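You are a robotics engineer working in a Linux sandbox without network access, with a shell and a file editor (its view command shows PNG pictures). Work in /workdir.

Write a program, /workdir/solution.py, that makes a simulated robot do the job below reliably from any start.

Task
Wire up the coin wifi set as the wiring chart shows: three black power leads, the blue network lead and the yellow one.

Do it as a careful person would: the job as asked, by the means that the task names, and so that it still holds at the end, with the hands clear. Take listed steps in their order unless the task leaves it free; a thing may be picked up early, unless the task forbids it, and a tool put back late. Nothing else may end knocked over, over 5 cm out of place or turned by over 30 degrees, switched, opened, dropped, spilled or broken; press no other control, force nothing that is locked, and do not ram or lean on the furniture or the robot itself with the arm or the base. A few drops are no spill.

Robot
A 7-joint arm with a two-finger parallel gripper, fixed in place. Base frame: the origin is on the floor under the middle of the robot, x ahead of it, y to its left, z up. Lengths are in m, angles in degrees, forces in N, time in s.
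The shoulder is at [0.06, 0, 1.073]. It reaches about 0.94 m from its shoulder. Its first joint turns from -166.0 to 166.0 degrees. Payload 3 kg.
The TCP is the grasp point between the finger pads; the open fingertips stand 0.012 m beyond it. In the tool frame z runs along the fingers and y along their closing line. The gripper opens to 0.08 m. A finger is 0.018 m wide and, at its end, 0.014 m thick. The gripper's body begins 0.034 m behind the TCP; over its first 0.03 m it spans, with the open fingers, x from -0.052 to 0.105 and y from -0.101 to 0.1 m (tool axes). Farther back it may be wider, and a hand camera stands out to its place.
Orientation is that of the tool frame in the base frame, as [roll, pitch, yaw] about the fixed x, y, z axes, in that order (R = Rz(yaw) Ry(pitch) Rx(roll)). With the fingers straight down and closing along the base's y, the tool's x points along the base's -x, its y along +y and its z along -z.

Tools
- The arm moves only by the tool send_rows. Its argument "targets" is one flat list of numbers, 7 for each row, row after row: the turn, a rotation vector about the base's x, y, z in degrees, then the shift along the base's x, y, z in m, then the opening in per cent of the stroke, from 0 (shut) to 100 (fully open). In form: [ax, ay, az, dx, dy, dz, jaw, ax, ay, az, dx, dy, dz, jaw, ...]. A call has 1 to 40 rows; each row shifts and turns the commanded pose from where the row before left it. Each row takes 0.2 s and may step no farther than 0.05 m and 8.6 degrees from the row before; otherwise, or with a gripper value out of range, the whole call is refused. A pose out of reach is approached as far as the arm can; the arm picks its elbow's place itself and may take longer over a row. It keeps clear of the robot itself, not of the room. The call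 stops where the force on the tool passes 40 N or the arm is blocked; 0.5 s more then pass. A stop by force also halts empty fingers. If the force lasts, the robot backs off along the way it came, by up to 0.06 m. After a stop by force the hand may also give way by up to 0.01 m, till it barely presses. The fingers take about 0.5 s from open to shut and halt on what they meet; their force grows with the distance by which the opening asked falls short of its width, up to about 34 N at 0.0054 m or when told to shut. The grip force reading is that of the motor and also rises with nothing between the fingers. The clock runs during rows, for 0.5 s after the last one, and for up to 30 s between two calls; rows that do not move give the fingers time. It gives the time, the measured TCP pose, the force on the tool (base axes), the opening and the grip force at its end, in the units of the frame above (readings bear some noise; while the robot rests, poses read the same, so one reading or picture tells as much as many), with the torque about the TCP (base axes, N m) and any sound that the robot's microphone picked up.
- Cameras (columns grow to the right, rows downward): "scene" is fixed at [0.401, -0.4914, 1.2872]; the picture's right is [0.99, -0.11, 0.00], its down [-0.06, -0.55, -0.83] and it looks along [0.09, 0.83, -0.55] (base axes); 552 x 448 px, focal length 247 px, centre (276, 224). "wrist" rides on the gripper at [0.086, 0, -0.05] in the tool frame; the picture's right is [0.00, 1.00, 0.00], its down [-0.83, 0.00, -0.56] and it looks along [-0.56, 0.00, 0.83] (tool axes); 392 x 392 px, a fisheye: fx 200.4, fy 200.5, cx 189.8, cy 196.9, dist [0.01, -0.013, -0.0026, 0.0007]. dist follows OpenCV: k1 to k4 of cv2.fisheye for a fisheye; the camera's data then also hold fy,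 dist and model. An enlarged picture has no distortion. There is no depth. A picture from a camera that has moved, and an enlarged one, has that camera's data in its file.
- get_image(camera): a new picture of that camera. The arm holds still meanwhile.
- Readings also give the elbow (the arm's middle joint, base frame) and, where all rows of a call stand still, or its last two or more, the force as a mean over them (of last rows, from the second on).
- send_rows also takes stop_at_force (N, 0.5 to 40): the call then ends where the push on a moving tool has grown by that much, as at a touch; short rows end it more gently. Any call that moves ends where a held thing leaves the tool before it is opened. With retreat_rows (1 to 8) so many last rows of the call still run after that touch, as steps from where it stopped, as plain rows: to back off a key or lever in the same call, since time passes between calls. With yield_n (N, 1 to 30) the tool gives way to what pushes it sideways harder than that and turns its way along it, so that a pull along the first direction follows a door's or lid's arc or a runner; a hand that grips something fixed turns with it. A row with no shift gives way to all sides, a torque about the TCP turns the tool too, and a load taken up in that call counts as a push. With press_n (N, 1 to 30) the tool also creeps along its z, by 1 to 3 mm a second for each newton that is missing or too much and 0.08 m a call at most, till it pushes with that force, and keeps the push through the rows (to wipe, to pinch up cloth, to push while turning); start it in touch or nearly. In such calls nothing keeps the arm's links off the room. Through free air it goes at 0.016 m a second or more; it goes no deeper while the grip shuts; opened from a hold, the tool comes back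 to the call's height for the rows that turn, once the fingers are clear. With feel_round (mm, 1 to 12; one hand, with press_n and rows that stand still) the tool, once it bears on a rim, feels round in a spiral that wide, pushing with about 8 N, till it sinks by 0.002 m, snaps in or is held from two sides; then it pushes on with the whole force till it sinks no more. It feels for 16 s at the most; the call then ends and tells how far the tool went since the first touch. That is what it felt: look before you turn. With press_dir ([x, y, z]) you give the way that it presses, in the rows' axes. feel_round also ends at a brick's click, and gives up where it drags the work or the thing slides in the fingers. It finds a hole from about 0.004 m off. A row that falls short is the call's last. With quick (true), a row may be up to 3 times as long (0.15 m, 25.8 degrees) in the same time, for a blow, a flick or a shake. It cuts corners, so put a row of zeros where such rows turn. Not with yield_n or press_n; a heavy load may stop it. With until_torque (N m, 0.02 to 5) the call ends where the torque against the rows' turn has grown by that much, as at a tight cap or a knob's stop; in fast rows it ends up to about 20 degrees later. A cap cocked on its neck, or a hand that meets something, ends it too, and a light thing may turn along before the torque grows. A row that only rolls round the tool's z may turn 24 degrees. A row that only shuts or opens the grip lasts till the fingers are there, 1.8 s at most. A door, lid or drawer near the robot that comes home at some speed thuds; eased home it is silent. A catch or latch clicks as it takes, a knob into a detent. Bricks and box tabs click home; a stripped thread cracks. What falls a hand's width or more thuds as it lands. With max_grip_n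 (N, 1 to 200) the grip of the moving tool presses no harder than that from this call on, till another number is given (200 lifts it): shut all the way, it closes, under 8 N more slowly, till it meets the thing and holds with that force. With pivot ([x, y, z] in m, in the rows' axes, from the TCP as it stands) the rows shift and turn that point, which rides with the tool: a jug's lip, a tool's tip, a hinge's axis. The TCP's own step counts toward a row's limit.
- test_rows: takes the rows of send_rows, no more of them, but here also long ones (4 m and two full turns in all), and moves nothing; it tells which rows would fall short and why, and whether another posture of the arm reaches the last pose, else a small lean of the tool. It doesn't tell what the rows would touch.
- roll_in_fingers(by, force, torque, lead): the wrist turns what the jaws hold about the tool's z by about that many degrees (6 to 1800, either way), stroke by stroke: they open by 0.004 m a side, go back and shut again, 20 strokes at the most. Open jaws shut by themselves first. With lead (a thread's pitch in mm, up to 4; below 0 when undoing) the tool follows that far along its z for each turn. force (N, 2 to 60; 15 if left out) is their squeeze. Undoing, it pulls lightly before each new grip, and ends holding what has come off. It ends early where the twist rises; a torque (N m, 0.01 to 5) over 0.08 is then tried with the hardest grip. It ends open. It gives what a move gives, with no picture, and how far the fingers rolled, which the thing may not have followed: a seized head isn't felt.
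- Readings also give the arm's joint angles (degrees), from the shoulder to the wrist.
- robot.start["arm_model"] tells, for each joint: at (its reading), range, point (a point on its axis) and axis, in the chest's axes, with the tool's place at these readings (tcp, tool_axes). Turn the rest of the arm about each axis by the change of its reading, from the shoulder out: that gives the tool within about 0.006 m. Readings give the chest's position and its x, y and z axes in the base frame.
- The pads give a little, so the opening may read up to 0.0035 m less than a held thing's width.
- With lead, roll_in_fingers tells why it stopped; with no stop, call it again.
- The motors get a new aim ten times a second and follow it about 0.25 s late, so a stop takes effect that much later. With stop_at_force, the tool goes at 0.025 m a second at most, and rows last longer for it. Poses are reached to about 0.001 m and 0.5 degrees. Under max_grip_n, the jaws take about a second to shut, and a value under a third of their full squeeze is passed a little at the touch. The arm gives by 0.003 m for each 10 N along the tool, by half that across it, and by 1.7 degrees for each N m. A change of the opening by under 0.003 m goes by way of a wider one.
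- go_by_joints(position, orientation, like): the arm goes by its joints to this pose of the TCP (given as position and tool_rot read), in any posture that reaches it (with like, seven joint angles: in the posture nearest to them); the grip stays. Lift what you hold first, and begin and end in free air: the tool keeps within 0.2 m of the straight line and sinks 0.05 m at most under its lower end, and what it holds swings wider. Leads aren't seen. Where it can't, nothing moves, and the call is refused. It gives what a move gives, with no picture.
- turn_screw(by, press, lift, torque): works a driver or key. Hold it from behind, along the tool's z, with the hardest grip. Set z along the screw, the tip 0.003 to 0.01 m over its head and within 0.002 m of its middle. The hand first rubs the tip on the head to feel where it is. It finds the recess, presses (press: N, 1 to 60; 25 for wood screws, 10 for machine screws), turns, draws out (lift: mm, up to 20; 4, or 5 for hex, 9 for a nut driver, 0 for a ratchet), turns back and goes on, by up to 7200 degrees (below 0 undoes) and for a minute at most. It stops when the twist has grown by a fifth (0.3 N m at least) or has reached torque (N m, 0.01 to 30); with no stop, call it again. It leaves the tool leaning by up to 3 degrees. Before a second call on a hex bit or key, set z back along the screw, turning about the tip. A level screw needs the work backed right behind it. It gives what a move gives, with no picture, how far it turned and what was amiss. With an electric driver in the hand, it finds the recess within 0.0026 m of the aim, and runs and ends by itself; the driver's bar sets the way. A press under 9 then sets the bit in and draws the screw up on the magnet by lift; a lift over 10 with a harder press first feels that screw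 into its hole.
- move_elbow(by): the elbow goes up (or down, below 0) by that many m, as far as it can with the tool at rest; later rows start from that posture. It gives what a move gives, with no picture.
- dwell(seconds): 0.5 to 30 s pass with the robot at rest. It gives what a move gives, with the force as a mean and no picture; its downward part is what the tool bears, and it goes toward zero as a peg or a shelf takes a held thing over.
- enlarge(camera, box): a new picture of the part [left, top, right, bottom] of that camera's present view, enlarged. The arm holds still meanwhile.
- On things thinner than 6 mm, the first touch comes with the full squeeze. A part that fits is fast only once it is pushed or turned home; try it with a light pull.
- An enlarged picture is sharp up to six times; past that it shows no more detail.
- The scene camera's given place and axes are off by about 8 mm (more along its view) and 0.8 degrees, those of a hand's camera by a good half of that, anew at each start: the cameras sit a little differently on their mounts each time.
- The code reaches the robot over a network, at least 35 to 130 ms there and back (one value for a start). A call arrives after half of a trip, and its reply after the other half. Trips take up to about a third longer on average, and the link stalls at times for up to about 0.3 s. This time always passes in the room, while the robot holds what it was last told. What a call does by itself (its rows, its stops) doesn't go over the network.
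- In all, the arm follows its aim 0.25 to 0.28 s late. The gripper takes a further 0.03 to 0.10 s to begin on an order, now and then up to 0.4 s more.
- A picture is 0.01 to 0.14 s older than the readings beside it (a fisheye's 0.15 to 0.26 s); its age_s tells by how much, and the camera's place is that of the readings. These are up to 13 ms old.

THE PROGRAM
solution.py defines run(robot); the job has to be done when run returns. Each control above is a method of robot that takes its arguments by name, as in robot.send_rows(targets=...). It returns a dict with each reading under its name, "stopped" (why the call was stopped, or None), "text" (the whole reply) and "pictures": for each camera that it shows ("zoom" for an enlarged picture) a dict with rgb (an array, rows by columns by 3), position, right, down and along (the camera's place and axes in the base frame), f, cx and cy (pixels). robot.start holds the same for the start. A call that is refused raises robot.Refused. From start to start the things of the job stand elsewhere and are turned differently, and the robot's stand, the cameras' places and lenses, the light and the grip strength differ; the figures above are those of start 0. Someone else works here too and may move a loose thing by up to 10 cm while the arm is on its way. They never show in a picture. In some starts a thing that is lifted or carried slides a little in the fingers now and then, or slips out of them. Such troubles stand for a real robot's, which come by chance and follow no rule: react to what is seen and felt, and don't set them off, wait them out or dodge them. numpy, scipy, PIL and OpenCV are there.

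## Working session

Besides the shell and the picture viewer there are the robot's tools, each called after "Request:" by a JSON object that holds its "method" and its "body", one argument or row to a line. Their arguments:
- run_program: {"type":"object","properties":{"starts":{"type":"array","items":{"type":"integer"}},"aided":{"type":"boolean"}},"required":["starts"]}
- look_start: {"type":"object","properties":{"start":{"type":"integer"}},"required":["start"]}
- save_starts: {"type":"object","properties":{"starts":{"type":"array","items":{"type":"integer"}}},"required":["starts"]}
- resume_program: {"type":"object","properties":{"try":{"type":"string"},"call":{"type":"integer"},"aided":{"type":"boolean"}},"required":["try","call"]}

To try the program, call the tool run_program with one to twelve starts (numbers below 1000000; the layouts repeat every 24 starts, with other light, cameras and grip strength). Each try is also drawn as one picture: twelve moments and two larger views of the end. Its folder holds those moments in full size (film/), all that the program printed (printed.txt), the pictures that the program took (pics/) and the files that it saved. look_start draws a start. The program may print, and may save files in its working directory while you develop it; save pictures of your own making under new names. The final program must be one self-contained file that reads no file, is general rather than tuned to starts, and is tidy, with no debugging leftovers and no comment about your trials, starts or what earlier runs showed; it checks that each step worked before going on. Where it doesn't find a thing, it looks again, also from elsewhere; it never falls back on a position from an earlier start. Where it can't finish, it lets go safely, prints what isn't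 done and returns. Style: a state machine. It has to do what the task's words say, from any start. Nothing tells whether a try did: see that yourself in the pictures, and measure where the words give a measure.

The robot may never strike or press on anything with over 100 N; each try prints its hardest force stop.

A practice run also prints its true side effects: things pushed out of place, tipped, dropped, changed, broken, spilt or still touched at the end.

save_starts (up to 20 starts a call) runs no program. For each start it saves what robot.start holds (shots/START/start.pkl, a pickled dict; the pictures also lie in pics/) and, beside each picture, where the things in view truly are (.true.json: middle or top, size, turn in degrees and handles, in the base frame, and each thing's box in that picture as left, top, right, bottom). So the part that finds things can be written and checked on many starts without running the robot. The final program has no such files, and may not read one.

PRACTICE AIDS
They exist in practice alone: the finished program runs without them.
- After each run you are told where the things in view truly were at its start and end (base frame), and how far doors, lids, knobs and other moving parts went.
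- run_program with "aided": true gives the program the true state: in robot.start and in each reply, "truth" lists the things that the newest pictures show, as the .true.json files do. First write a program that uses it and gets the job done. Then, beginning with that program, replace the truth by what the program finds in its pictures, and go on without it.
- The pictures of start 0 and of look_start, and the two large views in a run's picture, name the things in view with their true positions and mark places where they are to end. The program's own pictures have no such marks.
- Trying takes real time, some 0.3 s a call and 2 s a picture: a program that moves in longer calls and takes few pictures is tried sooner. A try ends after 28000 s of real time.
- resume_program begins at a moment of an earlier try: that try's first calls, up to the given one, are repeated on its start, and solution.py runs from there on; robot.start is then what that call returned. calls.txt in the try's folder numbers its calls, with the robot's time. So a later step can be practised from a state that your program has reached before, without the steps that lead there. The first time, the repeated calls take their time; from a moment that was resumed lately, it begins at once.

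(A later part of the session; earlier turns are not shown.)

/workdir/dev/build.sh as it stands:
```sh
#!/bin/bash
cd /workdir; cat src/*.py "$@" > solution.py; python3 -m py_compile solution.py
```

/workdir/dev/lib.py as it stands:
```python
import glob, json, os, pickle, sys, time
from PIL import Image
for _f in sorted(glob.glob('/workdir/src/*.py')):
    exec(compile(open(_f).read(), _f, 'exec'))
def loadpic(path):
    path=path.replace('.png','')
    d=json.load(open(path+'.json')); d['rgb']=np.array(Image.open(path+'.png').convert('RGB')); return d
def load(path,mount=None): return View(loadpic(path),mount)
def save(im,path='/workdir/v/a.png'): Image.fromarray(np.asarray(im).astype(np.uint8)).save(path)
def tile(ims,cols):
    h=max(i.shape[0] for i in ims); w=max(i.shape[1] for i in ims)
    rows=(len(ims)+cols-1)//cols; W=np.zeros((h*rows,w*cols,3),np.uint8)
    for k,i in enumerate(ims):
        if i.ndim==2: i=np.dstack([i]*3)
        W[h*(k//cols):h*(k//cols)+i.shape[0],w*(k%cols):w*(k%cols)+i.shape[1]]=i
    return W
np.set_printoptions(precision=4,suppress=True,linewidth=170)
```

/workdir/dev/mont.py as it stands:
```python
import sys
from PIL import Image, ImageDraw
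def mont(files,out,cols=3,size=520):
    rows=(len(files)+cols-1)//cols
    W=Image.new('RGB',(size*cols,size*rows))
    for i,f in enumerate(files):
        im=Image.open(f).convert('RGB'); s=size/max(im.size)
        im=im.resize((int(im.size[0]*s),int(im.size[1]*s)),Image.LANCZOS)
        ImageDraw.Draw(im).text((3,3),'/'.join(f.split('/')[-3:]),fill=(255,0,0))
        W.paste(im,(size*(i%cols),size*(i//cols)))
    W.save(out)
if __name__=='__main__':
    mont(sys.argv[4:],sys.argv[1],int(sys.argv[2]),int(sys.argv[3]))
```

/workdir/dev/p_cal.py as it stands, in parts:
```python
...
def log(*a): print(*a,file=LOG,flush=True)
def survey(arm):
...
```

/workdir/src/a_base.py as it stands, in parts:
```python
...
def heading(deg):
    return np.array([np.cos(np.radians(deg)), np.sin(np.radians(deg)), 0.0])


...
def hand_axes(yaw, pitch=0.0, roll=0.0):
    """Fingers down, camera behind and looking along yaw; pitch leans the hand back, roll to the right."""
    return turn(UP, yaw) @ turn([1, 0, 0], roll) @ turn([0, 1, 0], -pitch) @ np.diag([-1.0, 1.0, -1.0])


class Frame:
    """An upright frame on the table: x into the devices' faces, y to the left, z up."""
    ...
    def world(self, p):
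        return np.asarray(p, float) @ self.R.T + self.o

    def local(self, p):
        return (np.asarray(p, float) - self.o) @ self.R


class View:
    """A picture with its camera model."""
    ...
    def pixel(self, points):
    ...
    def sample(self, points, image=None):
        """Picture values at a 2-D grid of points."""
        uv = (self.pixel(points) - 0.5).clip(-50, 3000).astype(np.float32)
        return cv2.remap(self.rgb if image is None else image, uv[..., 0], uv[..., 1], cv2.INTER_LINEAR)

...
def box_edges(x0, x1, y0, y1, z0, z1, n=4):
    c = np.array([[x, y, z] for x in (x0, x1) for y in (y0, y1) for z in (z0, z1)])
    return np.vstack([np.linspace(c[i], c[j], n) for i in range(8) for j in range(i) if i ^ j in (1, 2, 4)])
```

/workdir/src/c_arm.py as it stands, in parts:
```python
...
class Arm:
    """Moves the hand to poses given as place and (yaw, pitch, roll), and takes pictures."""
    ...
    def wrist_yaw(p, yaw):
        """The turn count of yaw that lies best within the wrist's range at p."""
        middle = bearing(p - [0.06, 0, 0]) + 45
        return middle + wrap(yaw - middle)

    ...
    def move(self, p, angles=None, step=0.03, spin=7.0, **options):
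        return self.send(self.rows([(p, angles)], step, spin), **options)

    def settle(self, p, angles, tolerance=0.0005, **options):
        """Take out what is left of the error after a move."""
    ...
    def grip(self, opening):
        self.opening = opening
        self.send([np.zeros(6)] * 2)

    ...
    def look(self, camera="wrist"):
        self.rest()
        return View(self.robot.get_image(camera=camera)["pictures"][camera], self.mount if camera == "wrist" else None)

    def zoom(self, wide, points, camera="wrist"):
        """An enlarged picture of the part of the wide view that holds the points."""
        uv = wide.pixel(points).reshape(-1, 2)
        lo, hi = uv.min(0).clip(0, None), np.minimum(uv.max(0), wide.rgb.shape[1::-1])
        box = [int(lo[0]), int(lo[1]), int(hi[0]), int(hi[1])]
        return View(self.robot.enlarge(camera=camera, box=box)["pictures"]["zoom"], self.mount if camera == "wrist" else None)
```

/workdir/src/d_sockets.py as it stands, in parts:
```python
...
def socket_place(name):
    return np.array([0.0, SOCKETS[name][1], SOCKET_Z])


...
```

```bash
cd /workdir; for s in 8 0 1 4 7 22; do grep -A1 ROW runs/007_start$s/log.txt | head -1| python3 -c "
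import sys,re
print(re.sub(r'(\d\.\d{4})\d+',r'\1',sys.stdin.read()).strip())"; done; tail -n +11 runs/007_start8/log.txt | cut -c1-400 | sed 's/  */ /g' | grep -v -E '^(clock|position|tool_rot|ft_t|finger|grip_f|joint|elbow|chest)'; python3 dev/mont.py v/a.png 4 400 $(ls runs/007_start8/pics/*zoom.png | tail -7) $(ls runs/007_start0/pics/*zoom.png | tail -1)
```

```text
ROW [0.6101, -0.0643, 0.7409] -0.0120 MOUNT [-0.0026, 0.0028, 0.0071, 0.0009, -0.0039, 0.0062] [0.31 0.21 0.16 0.1  0.09 0.13 0.13 0.21 0.16 0.17 0.23 0.22 0.13 0.08 0.1  0.39 0.2  0.11 0.11]
ROW [0.5825, 0.4196, 0.7400] 45.0129 MOUNT [8.5801e-05, 0.0014, 0.0079, 0.0008, 0.0072, 0.0059] [0.15 0.13 0.17 0.09 0.12 0.13 0.05 0.05 0.06 0.08 0.02 0.15 0.08 0.22 0.1  0.02 0.04 0.12 1.51 0.07]
ROW [0.5823, 0.4914, 0.7405] 45.0605 MOUNT [0.0008, 0.0002, -0.0042, -0.0015, 0.0033, 0.0058] [0.13 0.05 0.18 0.18 0.13 0.09 0.11 0.34 0.21 0.14 0.17 0.06 0.06 0.08 0.09 0.23 0.16 0.2  0.15 0.11 0.18 0.2  0.12 0.03]
ROW [0.5822, 0.4198, 0.7401] 44.9994 MOUNT [-0.0027, 0.0007, 0.0033, 0.0010, -0.0071, -0.0082] [0.18 0.12 0.11 0.05 0.04 0.44 0.45 0.19 0.19 0.23 0.13 0.08 0.03 0.09 0.08 0.08 0.14 0.06 0.11 0.29 0.22 0.18 0.1  0.16]
ROW [0.4058, 0.4554, 0.7407] 45.0137 MOUNT [-0.0004, -0.0005, 0.0004, 0.0088, 0.0012, 0.0007] [0.13 0.07 0.07 0.02 0.06 0.11 0.15 0.08 0.07 0.11 0.15 0.1  0.06 0.1  0.07 0.11 0.33 0.18 0.07 0.12]
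ROW [0.6084, 0.0850, 0.7405] 0.0108 MOUNT [-0.0003, 0.0036, -0.0007, 0.0010, -0.0041, -0.0013] [0.06 0.06 0.09 0.07 0.06 0.06 0.07 0.28 0.27 0.27 0.12 0.04 0.06 0.07 0.1  0.14 0.09 0.04 0.1  0.13 0.17 0.14 0.17 0.2 ]
above p [-52.4 231.2 35.5] [-96.1 0.2 9.6] F [ 0.5 -0.2 -1.2] gap 0.0203 None []
[-120.2, -35.4, 147.0, 131.7, 51.6, 15.6, 79.5]
down p [-49.7 231.4 19.1] [-96.1 0.1 10.2] F [ 0.2 -0.2 1. ] gap 0.0203 stopped in row 18: the force on the tool changed by as much []
[-0.0488 0.2316 0.0153]
shut p [-49.3 231.8 22.3] [-96.1 0.1 10.4] F [-0.1 0.3 6.7] gap 0.0002 None []
[-0.0019 0.0011 0.0178] 90
lift p [-57.5 231. 58.3] [-96.1 0.1 10.2] F [0.8 0.4 0.5] gap 0.0002 None []
[-0.0003 0.0015 0.0543] 90
over p [-79. 175.2 63.3] [ 0.3 -0.1 0.3] F [-0.6 0.6 0.6] gap 0.0002 None []
[0.0083 0.0581 0.0586] 90
pre p [-31.4 175.4 34.7] [ 0.1 -0.3 -0.1] F [-0.2 -0.3 0.4] gap 0.0002 None []
[0.0143 0.0541 0.0299] 90
in p [-11.5 175.8 35.1] [ 0.1 -0.3 -0.1] F [ 0.1 0. -0.4] gap 0.0002 None []
[0.0343 0.0537 0.0302] 90
feel p [-10. 175.9 38.1] [ 0. 0.1 -0.6] F [-8.1 0.2 1.2] gap 0.0002 None ['the tool went since the first touch: [0.0004, -0.0006, 0.003]']
[0.0362 0.054 0.0324] 90
contact_force: [-10.3, 4.8, 2.9]
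mean force: [-9.2, 5.24, 2.04]
{'stopped': None, 'clock': 90.8, 'position': [0.6001, 0.1114, 0.7791], 'tool_rot': [-179.3, 0.1, 180.0], 'contact_force': [-10.3, 4.8, 2.9], 'mean force': [-9.2, 5.24, 2.04], 'ft_torque': [-0.12, -0.18, -0.11], 'finger_gap': 0.0002, 'grip_force': 28.2, 'joint angles': [-126.4, -40.0, 141.1, 122.3, 45.7, 33.3, -18.8], 'elbow': [0.2505, 0.1695, 1.2731], 'chest position': [-0.0003, -0.0001, 1.0731], 
```

View /workdir/v/a.png

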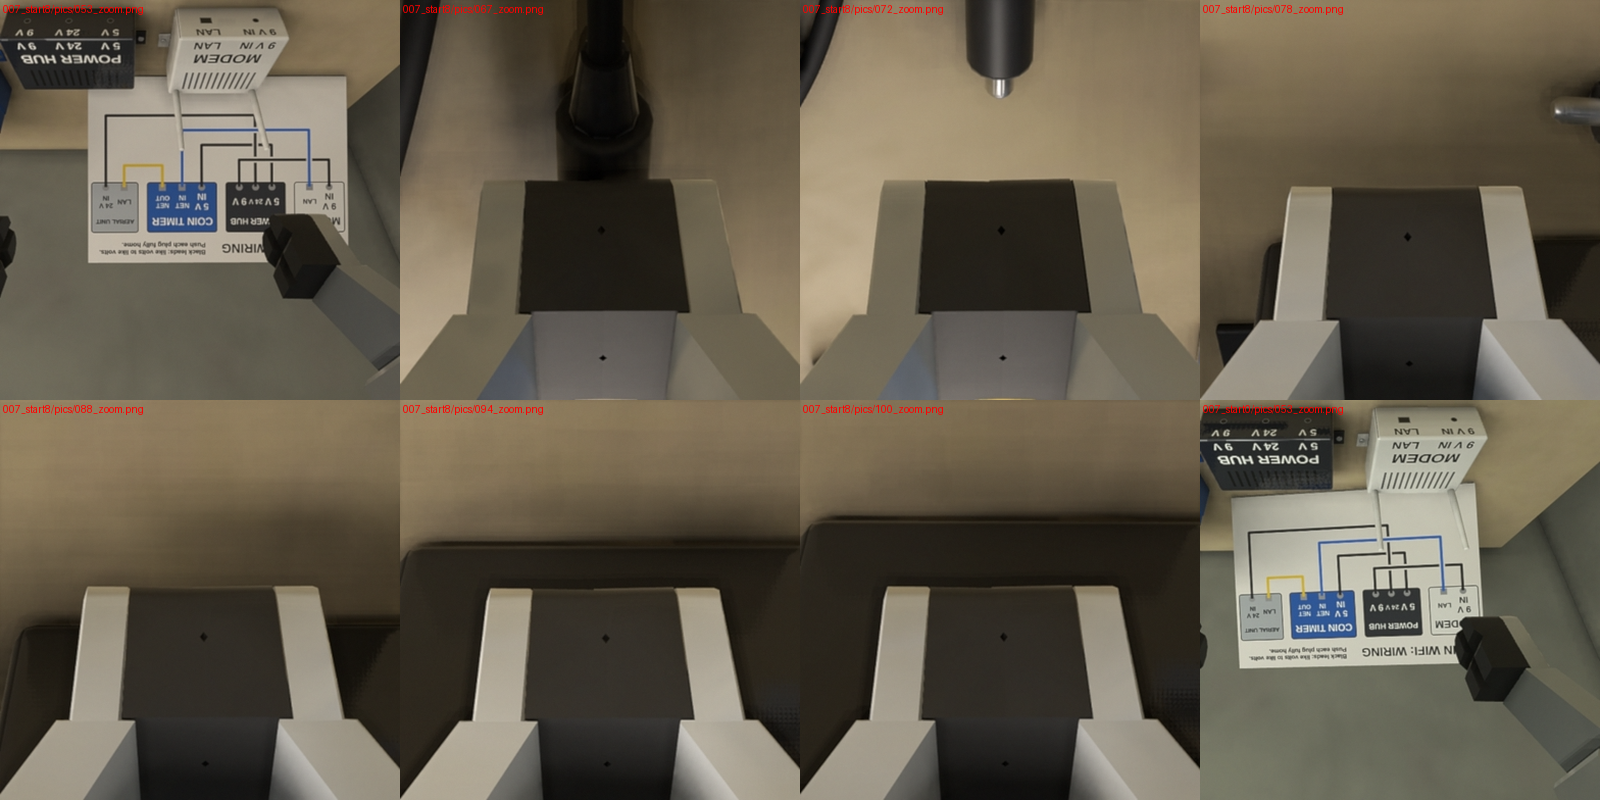

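```bash
cd /workdir; cat > dev/t7.py <<'EOF'
exec(open('/workdir/dev/lib.py').read())
ims=[]
for s in (8,0,1,4,7,22):
    w,P,o,yaw,m=pickle.load(open(f'runs/007_start{s}/scan.pkl','rb'))
    row=Frame(o,yaw); V=[View(p,m) for p in P]
    if s==8: print([round(v.f) for v in V])
    res=.0014
    y,x=np.meshgrid(.68-np.arange(800)*res,.04-np.arange(340)*res)
    G=row.world(np.stack([x,y,0*x+.004],-1))
    best=np.full(x.shape,-1e9); im=np.zeros(x.shape+(3,),np.uint8)
    for v in V:
        uv=v.pixel(G); d=np.minimum(uv.min(-1),(392-uv).min(-1))/v.f
        k=d>best; best[k]=d[k]; im[k]=v.sample(G)[k]
    ims.append(im)
A=tile(ims,2)
w,P,o,yaw,m=pickle.load(open(f'runs/007_start8/scan.pkl','rb')); row=Frame([.6101,-.0643,.74],0)
B=[(0,.09,.355,.485,0,.055),(0,.08,.145,.305,0,.055),(0,.17,-.095,.095,0,.055),(.06,.17,-.095,.095,.055,.27),(0,.09,-.265,-.145,0,.055),(.035,.075,-.235,-.175,.09,.27)]
ims=[]
for f in ('runs/003_start8/pics/000_wrist','runs/003_start8/pics/006_wrist','runs/004_start8/pics/'+sorted(os.listdir('runs/004_start8/pics'))[0][:0]+'000_wrist'):
    pass
fs=sorted(glob.glob('runs/007_start8/pics/*wrist.png'))
for f in (fs[1],fs[3],fs[7]):
    v=load(f,m); im=cv2.resize(v.rgb,(533,533),interpolation=cv2.INTER_CUBIC)
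    for b in B:
        for l in box_edges(*b,n=12).reshape(12,12,3): cv2.polylines(im,[(v.pixel(row.world(l))*533/392*8-4).astype(np.int32)],False,(255,0,0),1,cv2.LINE_AA,3)
    ims.append(im)
Bm=tile(ims,3)
save(np.vstack([A[:,:1599],Bm]))
EOF
python3 dev/t7.py
```

```text
[206, 489, 422, 566, 430, 568, 207, 493]
```

View /workdir/v/a.png

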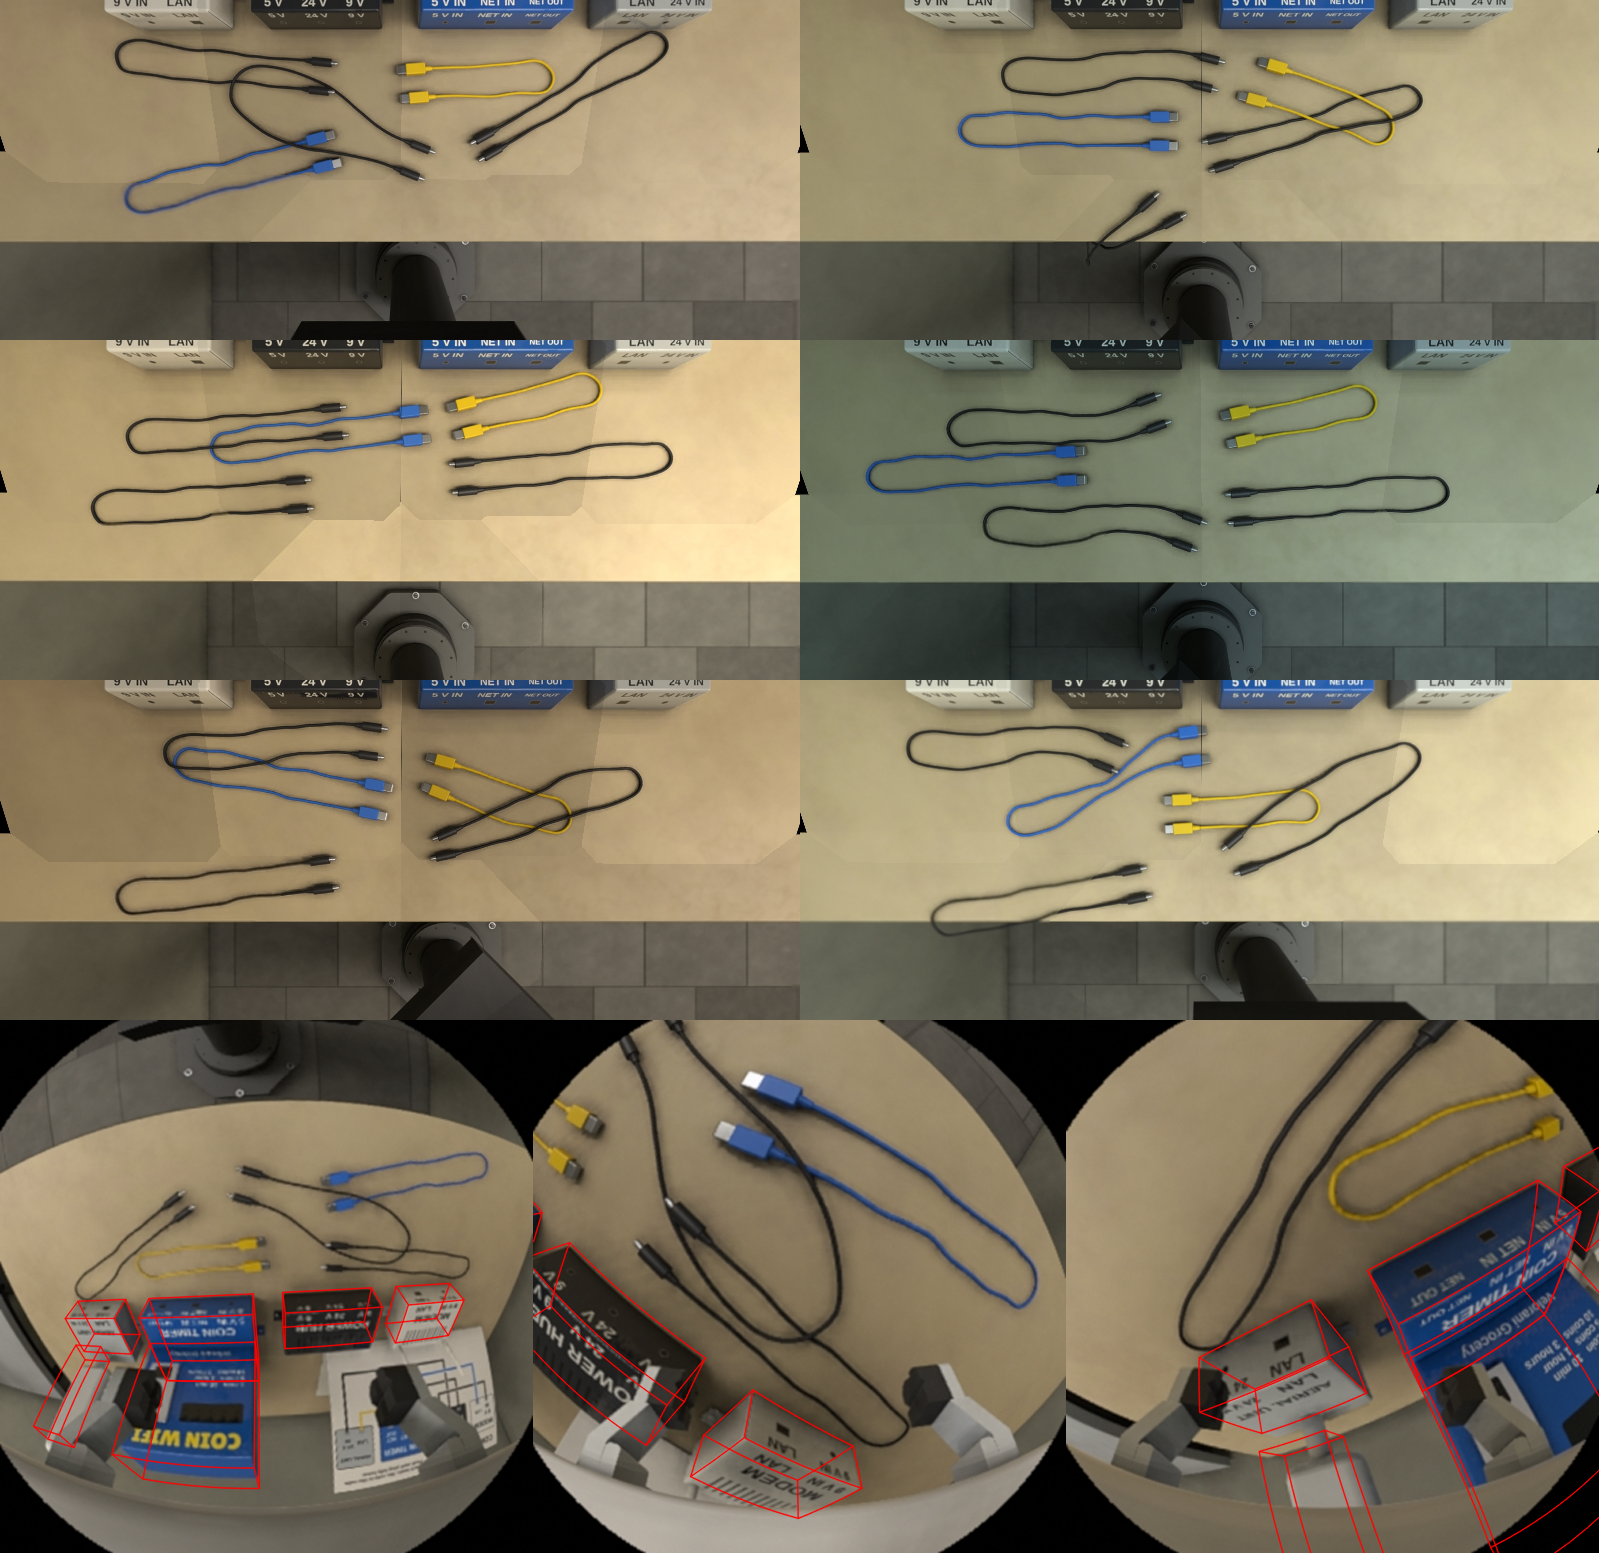

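```bash
cd /workdir; cat > dev/p_x4.py <<'EOF'

def run(robot):
    arm=Arm(robot)
    row=survey(arm)
    def S(t):
        log(t,(row.local(arm.p)*1000).round(1),'F',(arm.force@row.R).round(1),arm.gap,str(arm.stopped)[:30],arm.heard); arm.heard=''
    def truth(near):
        T=[t for t in robot.get_image(camera='wrist')['truth'] if 'plug' in t['name']]
        return min(T,key=lambda t:np.linalg.norm(np.array(t['centre'])-near))
    def shots():
        w=arm.look(); arm.zoom(w,arm.p+box_edges(-.028,.028,-.01,.01,0.008,.012)@arm.R.T)
        t=truth(arm.p); log('   in hand',((np.array(t['centre'])-arm.p)@arm.R*1000).round(1),t['tilt'])
    c=np.array([0.407,0.042,0.746])
    for depth,roll in ((.0095,0),(.0105,0),(.0115,0),(.0105,10),(.0115,13),(.0125,0)):
        arm.move(np.r_[arm.p[:2],.84]); arm.move(c+[0,0,.1],(0,0,0)); t=truth(c); c=np.array(t['centre']); c[2]=.746
        yaw=arm.wrist_yaw(c,t['yaw']+90); a=np.array([yaw,0,roll]); R=hand_axes(*a)
        g=c-.002*heading(yaw)-depth*R[:,2]
        arm.opening=.02
        arm.move(g-.08*R[:,2],a); arm.move(g-.012*R[:,2],a); arm.settle(g-.012*R[:,2],a)
        arm.move(g,a,step=0.001,stop_at_force=3); log(depth,roll,t); S('down'); 
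        if not arm.stopped: arm.settle(g,a,0.0003); S('settled')
        arm.grip(0); S('shut')
        if arm.gap<.005: arm.grip(.02); continue
        shots()
        arm.move(arm.p-.04*R[:,2]); shots()
        a=np.array([row.yaw,0,0]); s=socket_place('hub 9 V')+[0,0,depth-.0005]
        arm.move(row.world(s+[-.08,0,.02]),a)
        q=row.world(s+[-.032,0,0]); arm.move(q,a); arm.settle(q,a); S('pre'); shots()
        if arm.gap<.005: arm.grip(.02); continue
        arm.move(arm.p+row.R[:,0]*.024,step=0.0015,stop_at_force=16); S('in'); shots()
        arm.move(arm.p-row.R[:,0]*.04,step=.004); S('out'); shots()
        c=row.world([-.17,.13,.006]); 
        arm.move(c+[0,0,.04],(-60,0,0)); arm.move(c+[0,0,depth+.001],step=.002,stop_at_force=3); arm.grip(.022); S('put')
EOF
dev/build.sh dev/p_cal.py dev/p_x4.py
```

```text
(no output)
```

Request:
{"method": "run_program", "body": {
  "starts": [8],
  "aided": true
}}

```text
start 8: the program ran to its end; ended at 288 s after 292 calls; force stops 0; side effects: none; picture: runs/008_start8/film.png
truly, at the start (base frame, m): power lead middle [0.56, 0.326, 0.742]; power plug middle [0.523, 0.169, 0.746], turned 174.0 degrees; power plug middle [0.563, 0.165, 0.746], turned 174.0 degrees; power lead middle [0.53, -0.206, 0.742]; power plug middle [0.436, -0.074, 0.746], turned 30.0 degrees; power plug middle [0.459, -0.062, 0.746], turned 29.0 degrees; power lead middle [0.488, 0.179, 0.745]; power plug middle [0.407, 0.042, 0.746], turned 158.0 degrees; power plug middle [0.445, 0.027, 0.746], turned 158.0 degrees; blue network lead middle [0.399, 0.317, 0.742]; blue network plug middle [0.418, 0.16, 0.746], turned -166.0 degrees; blue network plug middle [0.457, 0.17, 0.746], turned -166.0 degrees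; yellow network lead middle [0.539, -0.079, 0.743]; yellow network plug middle [0.513, 0.031, 0.746], turned 4.0 degrees; yellow network plug middle [0.553, 0.035, 0.746], turned 4.0 degrees
truly, at the end (base frame, m): power lead middle [0.56, 0.326, 0.742]; power plug middle [0.523, 0.169, 0.746], turned 174.0 degrees; power plug middle [0.563, 0.165, 0.746], turned 174.0 degrees; power lead middle [0.53, -0.206, 0.742]; power plug middle [0.459, -0.062, 0.746], turned 29.0 degrees; power lead middle [0.48, 0.188, 0.746]; power plug middle [0.44, 0.061, 0.747], turned -157.0 degrees; power plug middle [0.452, 0.026, 0.746], turned 158.0 degrees; blue network lead middle [0.396, 0.318, 0.742]; blue network plug middle [0.417, 0.16, 0.746], turned -167.0 degrees; blue network plug middle [0.432, 0.167, 0.746], turned -172.0 degrees; yellow network lead middle [0.539, -0.079, 0.743]; yellow network plug middle [0.513, 0.031, 0.746], turned 4.0 degrees; yellow network plug middle [0.553, 0.035, 0.746], turned 4.0 degrees
```

```bash
cd /workdir && ls && ls runs runs/008_start8 runs/008_start8/pics | head -100 && cat runs/008_start8/log.txt | cut -c1-260
```

```text
__pycache__
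dev
pics
runs
shots
solution.py
src
start0
v
runs:
003_start8
004_start0
004_start22
004_start4
004_start8
005_start8
006_start8
007_start0
007_start1
007_start22
007_start4
007_start7
007_start8
008_start8

runs/008_start8:
calls.txt
film
film.png
log.txt
pics
printed.txt
sight.pkl
solution.py

runs/008_start8/pics:
000_scene.json
000_scene.png
000_wrist.json
000_wrist.png
005_wrist.json
005_wrist.png
009_wrist.json
009_wrist.png
010_zoom.json
010_zoom.png
011_zoom.json
011_zoom.png
014_wrist.json
014_wrist.png
015_zoom.json
015_zoom.png
019_wrist.json
019_wrist.png
020_zoom.json
020_zoom.png
023_wrist.json
023_wrist.png
024_zoom.json
024_zoom.png
025_zoom.json
025_zoom.png
029_wrist.json
029_wrist.png
030_zoom.json
030_zoom.png
033_wrist.json
033_wrist.png
034_zoom.json
034_zoom.png
035_zoom.json
035_zoom.png
039_wrist.json
039_wrist.png
056_wrist.json
056_wrist.png
057_zoom.json
057_zoom.png
058_wrist.json
058_wrist.png
061_wrist.json
061_wrist.png
062_zoom.json
062_zoom.png
063_wrist.json
063_wrist.png
070_wrist.json
070_wrist.png
071_zoom.json
071_zoom.png
072_wrist.json
072_wrist.png
076_wrist.json
076_wrist.png
077_zoom.json
077_zoom.png
078_wrist.json
078_wrist.png
082_wrist.json
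082_wrist.png
083_zoom.json
083_zoom.png
084_wrist.json
084_wrist.png
091_wrist.json
091_wrist.png
105_wrist.json
105_wrist.png
106_zoom.json
modem 2 2
hub 3 3
modem 2 2
hub 3 3
hub 2 3
timer 1 3
timer 2 3
timer 2 3
aerial 2 2
ROW [0.6101593064084123, -0.0641917987463057, 0.7405339557812198] 0.022864941400016187 MOUNT [-0.0029404709321559576, 0.002511851742741409, 0.0074823972621350324, 0.00040878028688914414, -0.002597774338012098, 0.006036584575671491] [ 0.07  0.04  0.13  0.09  0.
0.0095 0 {'name': 'power plug', 'centre': [0.407, 0.042, 0.746], 'size': [0.012, 0.012, 0.046], 'yaw': 158.0, 'tilt': 90, 'foot_top_z': [0.74, 0.752]}
down [-202.5  107.6   15.1] F [-0.5  0.2 -0.8] 0.0199 None 
settled [-203.   108.6   14.7] F [-0.3  0.1  0.1] 0.0199 None 
shut [-202.9  108.6   14.7] F [-0. -0.  0.] 0.0104 None 
   in hand [-2.6 -0.2  8.2] 91
   in hand [-2.7  0.   7.9] 91
pre [-31.9 174.7  34.1] F [ 0.   0.  -0.3] 0.0104 None 
   in hand [-1.8  0.4  8.6] 91
in [-16.3 174.3  33.7] F [-3.2 -2.1  0.3] 0.0104 stopped in row 17: the force o snap
   in hand [-2.3 -0.1  8. ] 91
out [-55.7 177.1  34.6] F [ 0.5 -0.7  0.3] 0.0104 None pop
   in hand [-2.5  0.2  8. ] 91
put [-168.4  130.2   15.8] F [-0.  -0.1  1.4] 0.0225 None 
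0.0105 0 {'name': 'power plug', 'centre': [0.437, 0.064, 0.747], 'size': [0.012, 0.012, 0.046], 'yaw': -159.0, 'tilt': 84, 'foot_top_z': [0.738, 0.756]}
down [-173.9  128.8   15.9] F [ 0.2 -0.4  0.8] 0.0199 None 
settled [-174.2  130.4   15.9] F [-0.1  0.   0.1] 0.0199 None 
shut [-174.1  130.3   15.9] F [-0.  -0.1  0. ] 0.0107 None 
   in hand [-3.2 -0.1  9.3] 85
   in hand [-3.1  0.2  9.5] 85
pre [-32.2 175.3  35.3] F [0.2 0.8 0.1] 0.0107 None 
   in hand [-3.1 -0.1  8.8] 86
in [-16.9 174.2  34.3] F [-0.8  0.   1.2] 0.0107 stopped in row 16: the force o snap
   in hand [-2.8  0.   8.8] 89
out [-55.7 174.6  34.3] F [-0.4  0.2 -0.6] 0.0107 None pop
   in hand [-2.5 -0.4  8.7] 89
put [-168.4  130.8   16. ] F [-0.2 -0.2  0.2] 0.0217 None 
0.0115 0 {'name': 'power plug', 'centre': [0.442, 0.063, 0.747], 'size': [0.012, 0.012, 0.046], 'yaw': -155.0, 'tilt': 85, 'foot_top_z': [0.738, 0.756]}
down [-169.7  129.6   17.1] F [ 0.4  0.5 -0.3] 0.0202 None 
settled [-168.3  129.4   17.3] F [ 0.9 -0.4 -0.2] 0.0202 None 
shut [-168.5  129.4   17.2] F [-0.  -0.2 -0.2] 0.0108 None 
   in hand [-2.5  0.4 10.7] 85
   in hand [-2.8  0.  10.1] 85
pre [-32.9 175.2  36.3] F [ 0.4 -0.4 -0.1] 0.0108 None 
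   in hand [-2.8  0.  10.8] 85
in [-16.6 174.1  36.9] F [-1.6  0.2  0.3] 0.0108 stopped in row 17: the force o snap
   in hand [-2.5  0.  10.4] 87
out [-55.3 174.2  36.5] F [ 0.1 -0.  -0.6] 0.0108 None pop
   in hand [-2.1 -0.  10.8] 87
put [-169.7  128.8   19.2] F [ 0.  -0.2  0.1] 0.0215 None 
0.0105 10 {'name': 'power plug', 'centre': [0.439, 0.061, 0.747], 'size': [0.012, 0.012, 0.046], 'yaw': -158.0, 'tilt': 85, 'foot_top_z': [0.738, 0.756]}
down [-174.4  126.7   15.9] F [ 0.9 -0.2  0.8] 0.0196 stopped in row 12: the force o 
shut [-174.4  126.7   15.9] F [0.2 0.1 0.3] 0.0101 None 
   in hand [-2.2 -0.1  9.5] 85
   in hand [-2.7  0.2  9.7] 85
pre [-32.2 175.1  35.2] F [0.2 0.2 0.5] 0.0101 None 
   in hand [-3.   0.1  9.7] 85
in [-24.1 174.5  35.9] F [-2.7 -1.6  3. ] 0.01 stopped in row 11: the force o 
   in hand [-2.9 -0.1  9.1] 87
out [-62.7 175.2  35.2] F [-0.3  0.5 -0.2] 0.01 None 
   in hand [-2.6 -0.   8.6] 87
put [-170.7  129.2   17.4] F [-0.3 -0.  -0.2] 0.0224 None 
0.0115 13 {'name': 'power plug', 'centre': [0.44, 0.062, 0.747], 'size': [0.012, 0.012, 0.046], 'yaw': -157.0, 'tilt': 85, 'foot_top_z': [0.738, 0.756]}
down [-173.9  127.6   16.9] F [-0.1 -0.5  0.1] 0.0198 stopped in row 12: the force o 
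shut [-174.   127.6   17.1] F [ 0.2 -0.2  0.5] 0.0105 None 
   in hand [-2.3 -0.3 10.8] 85
   in hand [-2.3  0.4 10.5] 85
pre [-32.4 174.8  35.8] F [ 0.4 -0.5  0.1] 0.0105 None 
   in hand [-2.3  0.4 11.3] 85
in [-25.1 175.   34.2] F [-2.8  0.   1. ] 0.0105 stopped in row 10: the force o 
   in hand [-2.1 -0.2 10.8] 85
out [-64.5 175.3  34.5] F [ 0.1  0.7 -0.3] 0.0105 None 
   in hand [-2.5 -0.1 10.9] 85
put [-169.7  129.5   18.8] F [-0. -0. -0.] 0.0225 None 
0.0125 0 {'name': 'power plug', 'centre': [0.437, 0.061, 0.747], 'size': [0.012, 0.012, 0.046], 'yaw': -159.0, 'tilt': 85, 'foot_top_z': [0.738, 0.756]}
down [-174.2  127.5   17.9] F [-1.  -0.5 -0.2] 0.0203 None 
settled [-174.4  126.8   16.8] F [ 0.5 -0.3  0.2] 0.0203 None 
shut [-174.5  127.3   16.7] F [-0.1  0.   0. ] 0.0104 None 
   in hand [-2.4  0.6 10.2] 86
   in hand [-2.6  0.1 10. ] 86
pre [-32.2 175.3  36.8] F [ 0.4 -0.3 -0.6] 0.0104 None 
   in hand [-2.  -0.2 10.3] 87
in [-16.9 174.3  36.9] F [-3.1 -1.1  1.5] 0.0104 stopped in row 16: the force o snap
   in hand [-2.9  0.  10.1] 87
out [-55.6 175.9  37.8] F [ 0.1 -1.3 -1.4] 0.0104 None pop
   in hand [-2.6 -0.6 10.2] 87
put [-169.5  129.1   19.8] F [-0.2  0.1 -0.1] 0.0215 None 
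```

```bash
cd /workdir && cat src/a_base.py src/b_coarse.py
```

```text
"""Wire up the coin wifi set: three power leads and two network leads, ten plugs in all."""
import cv2
import numpy as np
from scipy import ndimage
from scipy.optimize import least_squares, minimize
from scipy.spatial import cKDTree
from scipy.spatial.transform import Rotation as Rot

UP = np.array([0.0, 0.0, 1.0])
TABLE_Z = 0.74


# ---------------------------------------------------------------- geometry

def unit(v):
    v = np.asarray(v, float)
    return v / (np.linalg.norm(v, axis=-1, keepdims=True) + 1e-12)


def wrap(deg):
    return (deg + 180.0) % 360.0 - 180.0


def heading(deg):
    return np.array([np.cos(np.radians(deg)), np.sin(np.radians(deg)), 0.0])


def bearing(v):
    return float(np.degrees(np.arctan2(v[1], v[0])))


def turn(axis, deg):
    return Rot.from_rotvec(unit(axis) * deg, degrees=True).as_matrix()


def hand_axes(yaw, pitch=0.0, roll=0.0):
    """Fingers down, camera behind and looking along yaw; pitch leans the hand back, roll to the right."""
    return turn(UP, yaw) @ turn([1, 0, 0], roll) @ turn([0, 1, 0], -pitch) @ np.diag([-1.0, 1.0, -1.0])


class Frame:
    """An upright frame on the table: x into the devices' faces, y to the left, z up."""

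    def __init__(self, origin, yaw):
        self.o, self.yaw, self.R = np.array(origin, float), float(yaw), turn(UP, yaw)

    def world(self, p):
        return np.asarray(p, float) @ self.R.T + self.o

    def local(self, p):
        return (np.asarray(p, float) - self.o) @ self.R


class View:
    """A picture with its camera model."""

    def __init__(self, pic, mount=None):
        self.pic, self.rgb = pic, np.ascontiguousarray(pic["rgb"], dtype=np.uint8)
        self.f, self.cx, self.cy = pic["f"], pic["cx"], pic["cy"]
        self.fy = pic.get("fy", self.f)
        self.k = pic["dist"] if pic.get("model") == "fisheye" else None
        u, _, vt = np.linalg.svd(np.array([pic["right"], pic["down"], pic["along"]], float).T)
        self.given = np.array(pic["position"], float), u @ vt
        self.remount(np.zeros(6) if mount is None else mount)

    def remount(self, mount):
        """Correct the camera's place by a shift and a turn in its own axes."""
        p, R = self.given
        self.p, self.R = p + R @ mount[:3], R @ Rot.from_rotvec(mount[3:6]).as_matrix()
        return self

    def _bend(self, t):
        return 1 + self.k[0] * t ** 2 + self.k[1] * t ** 4 + self.k[2] * t ** 6 + self.k[3] * t ** 8

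    def pixel(self, points):
        q = (np.asarray(points, float) - self.p) @ self.R
        if self.k is None:
            s = 1 / np.maximum(q[..., 2], 1e-4)
        else:
            r = np.hypot(q[..., 0], q[..., 1]) + 1e-12
            t = np.minimum(np.arctan2(r, q[..., 2]), 1.7)
            s = t * self._bend(t) / r
        return np.stack([self.f * s * q[..., 0] + self.cx, self.fy * s * q[..., 1] + self.cy], -1)

    def ray(self, uv):
        uv = np.asarray(uv, float)
        x, y = (uv[..., 0] - self.cx) / self.f, (uv[..., 1] - self.cy) / self.fy
        z = np.ones_like(x)
        if self.k is not None:
            t = r = np.hypot(x, y) + 1e-12
            for _ in range(6):
                t = r / self._bend(t)
            x, y, z = np.sin(t) * x / r, np.sin(t) * y / r, np.cos(t)
        return unit(np.stack([x, y, z], -1) @ self.R.T)

    def on_plane(self, uv, point, normal=UP):
        r = self.ray(uv)
        return self.p + r * (((np.asarray(point) - self.p) @ normal) / (r @ normal))[..., None]

    def sample(self, points, image=None):
        """Picture values at a 2-D grid of points."""
        uv = (self.pixel(points) - 0.5).clip(-50, 3000).astype(np.float32)
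        return cv2.remap(self.rgb if image is None else image, uv[..., 0], uv[..., 1], cv2.INTER_LINEAR)

    def hull(self, points, mask, value=1):
        """Paint the outline of a convex body into mask."""
        uv = (self.pixel(points).clip(-2000, 2000) * 8 - 4).astype(np.int32)
        cv2.fillConvexPoly(mask, cv2.convexHull(uv), value, shift=3)
        return mask


def box_edges(x0, x1, y0, y1, z0, z1, n=4):
    c = np.array([[x, y, z] for x in (x0, x1) for y in (y0, y1) for z in (z0, z1)])
    return np.vstack([np.linspace(c[i], c[j], n) for i in range(8) for j in range(i) if i ^ j in (1, 2, 4)])


# ---------------------------------------------------------------- finding the row of devices

def blue_mask(rgb):
    a = rgb.astype(float)
    return (a[..., 2] > 1.5 * a[..., 0] + 8) & (a[..., 2] > 1.18 * a[..., 1])


def clear_pixels(view):
    """Pixels that show the room, not the lens's rim or the open hand."""
    v, u = np.mgrid[:view.rgb.shape[0], :view.rgb.shape[1]]
    if view.k is None:
        return np.ones(u.shape, bool)
    side = abs(u - view.cx)
    return (np.hypot(u - view.cx, v - view.cy) < 205) & (v < 335) & ~((v > 245) & (side > 62) & (v > 130 + side))


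def find_row(views):
    """Rough frame of the row from the outlines of the blue coin timer and the black hub, with its misfit."""
    timer = [box_edges(0, 0.16, -0.092, 0.092, 0, 0.055), box_edges(0.06, 0.16, -0.092, 0.092, 0.055, 0.26)]
    hub, apron = box_edges(0, 0.08, 0.16, 0.29, 0, 0.055), box_edges(-0.2, -0.01, -0.15, 0.3, 0, 0)
    seen = []
    for view in views:
        m = cv2.morphologyEx(blue_mask(view.rgb).astype(np.uint8), cv2.MORPH_CLOSE, np.ones((5, 5)))
        n, label, stats, middle = cv2.connectedComponentsWithStats(cv2.morphologyEx(m, cv2.MORPH_OPEN, np.ones((5, 5))))
        if n < 2 or stats[1:, 4].max() < 300:
            continue
        k = 1 + stats[1:, 4].argmax()
        a, clear = view.rgb.astype(float), clear_pixels(view)
        grey = a.mean(2)
        level = np.percentile(grey[clear], 85)
        wood = (a[..., 1] > 1.12 * a[..., 2]) & (grey > 0.6 * level)
        blue = ndimage.binary_fill_holes(label == k)
        seen.append((view, clear, blue & clear, (grey < 0.45 * level) & ~blue, wood, middle[k]))
    if not seen:
        return None, 9.0

    def misfit(q):
        frame, total = Frame([q[0], q[1], TABLE_Z], q[2]), 0.0
        for view, clear, blue, dark, wood, _ in seen:
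            def outline(*bodies):
                m = np.zeros(clear.shape, np.uint8)
                for body in bodies:
                    view.hull(frame.world(body), m)
                return m.view(bool) & clear
            t = outline(*timer)
            total += 1 - np.count_nonzero(t & blue) / max(1, np.count_nonzero(t | blue))
            for body, expected in ((hub, dark), (apron, wood)):
                m = outline(body) & ~t
                total += 0.4 * (np.count_nonzero(m & ~expected) + 50) / (np.count_nonzero(m) + 100)
        return total / len(seen)

    c = seen[0][0].on_plane(seen[0][5], [0, 0, TABLE_Z + 0.11])
    steps = (-0.08, -0.04, 0.0, 0.04, 0.08)
    guesses = [np.r_[(c - 0.09 * heading(a))[:2] + [dx, dy], a]
               for a in bearing(c) + np.arange(-75, 76, 15) for dx in steps for dy in steps]
    spread = np.vstack([np.zeros(3), np.diag([0.02, 0.02, 10.0])])
    best = min((minimize(misfit, g, method="Nelder-Mead", options=dict(initial_simplex=g + spread, maxfev=120))
                for g in sorted(guesses, key=misfit)[:4]), key=lambda r: r.fun)
    return Frame([best.x[0], best.x[1], TABLE_Z], best.x[2]), best.fun
```

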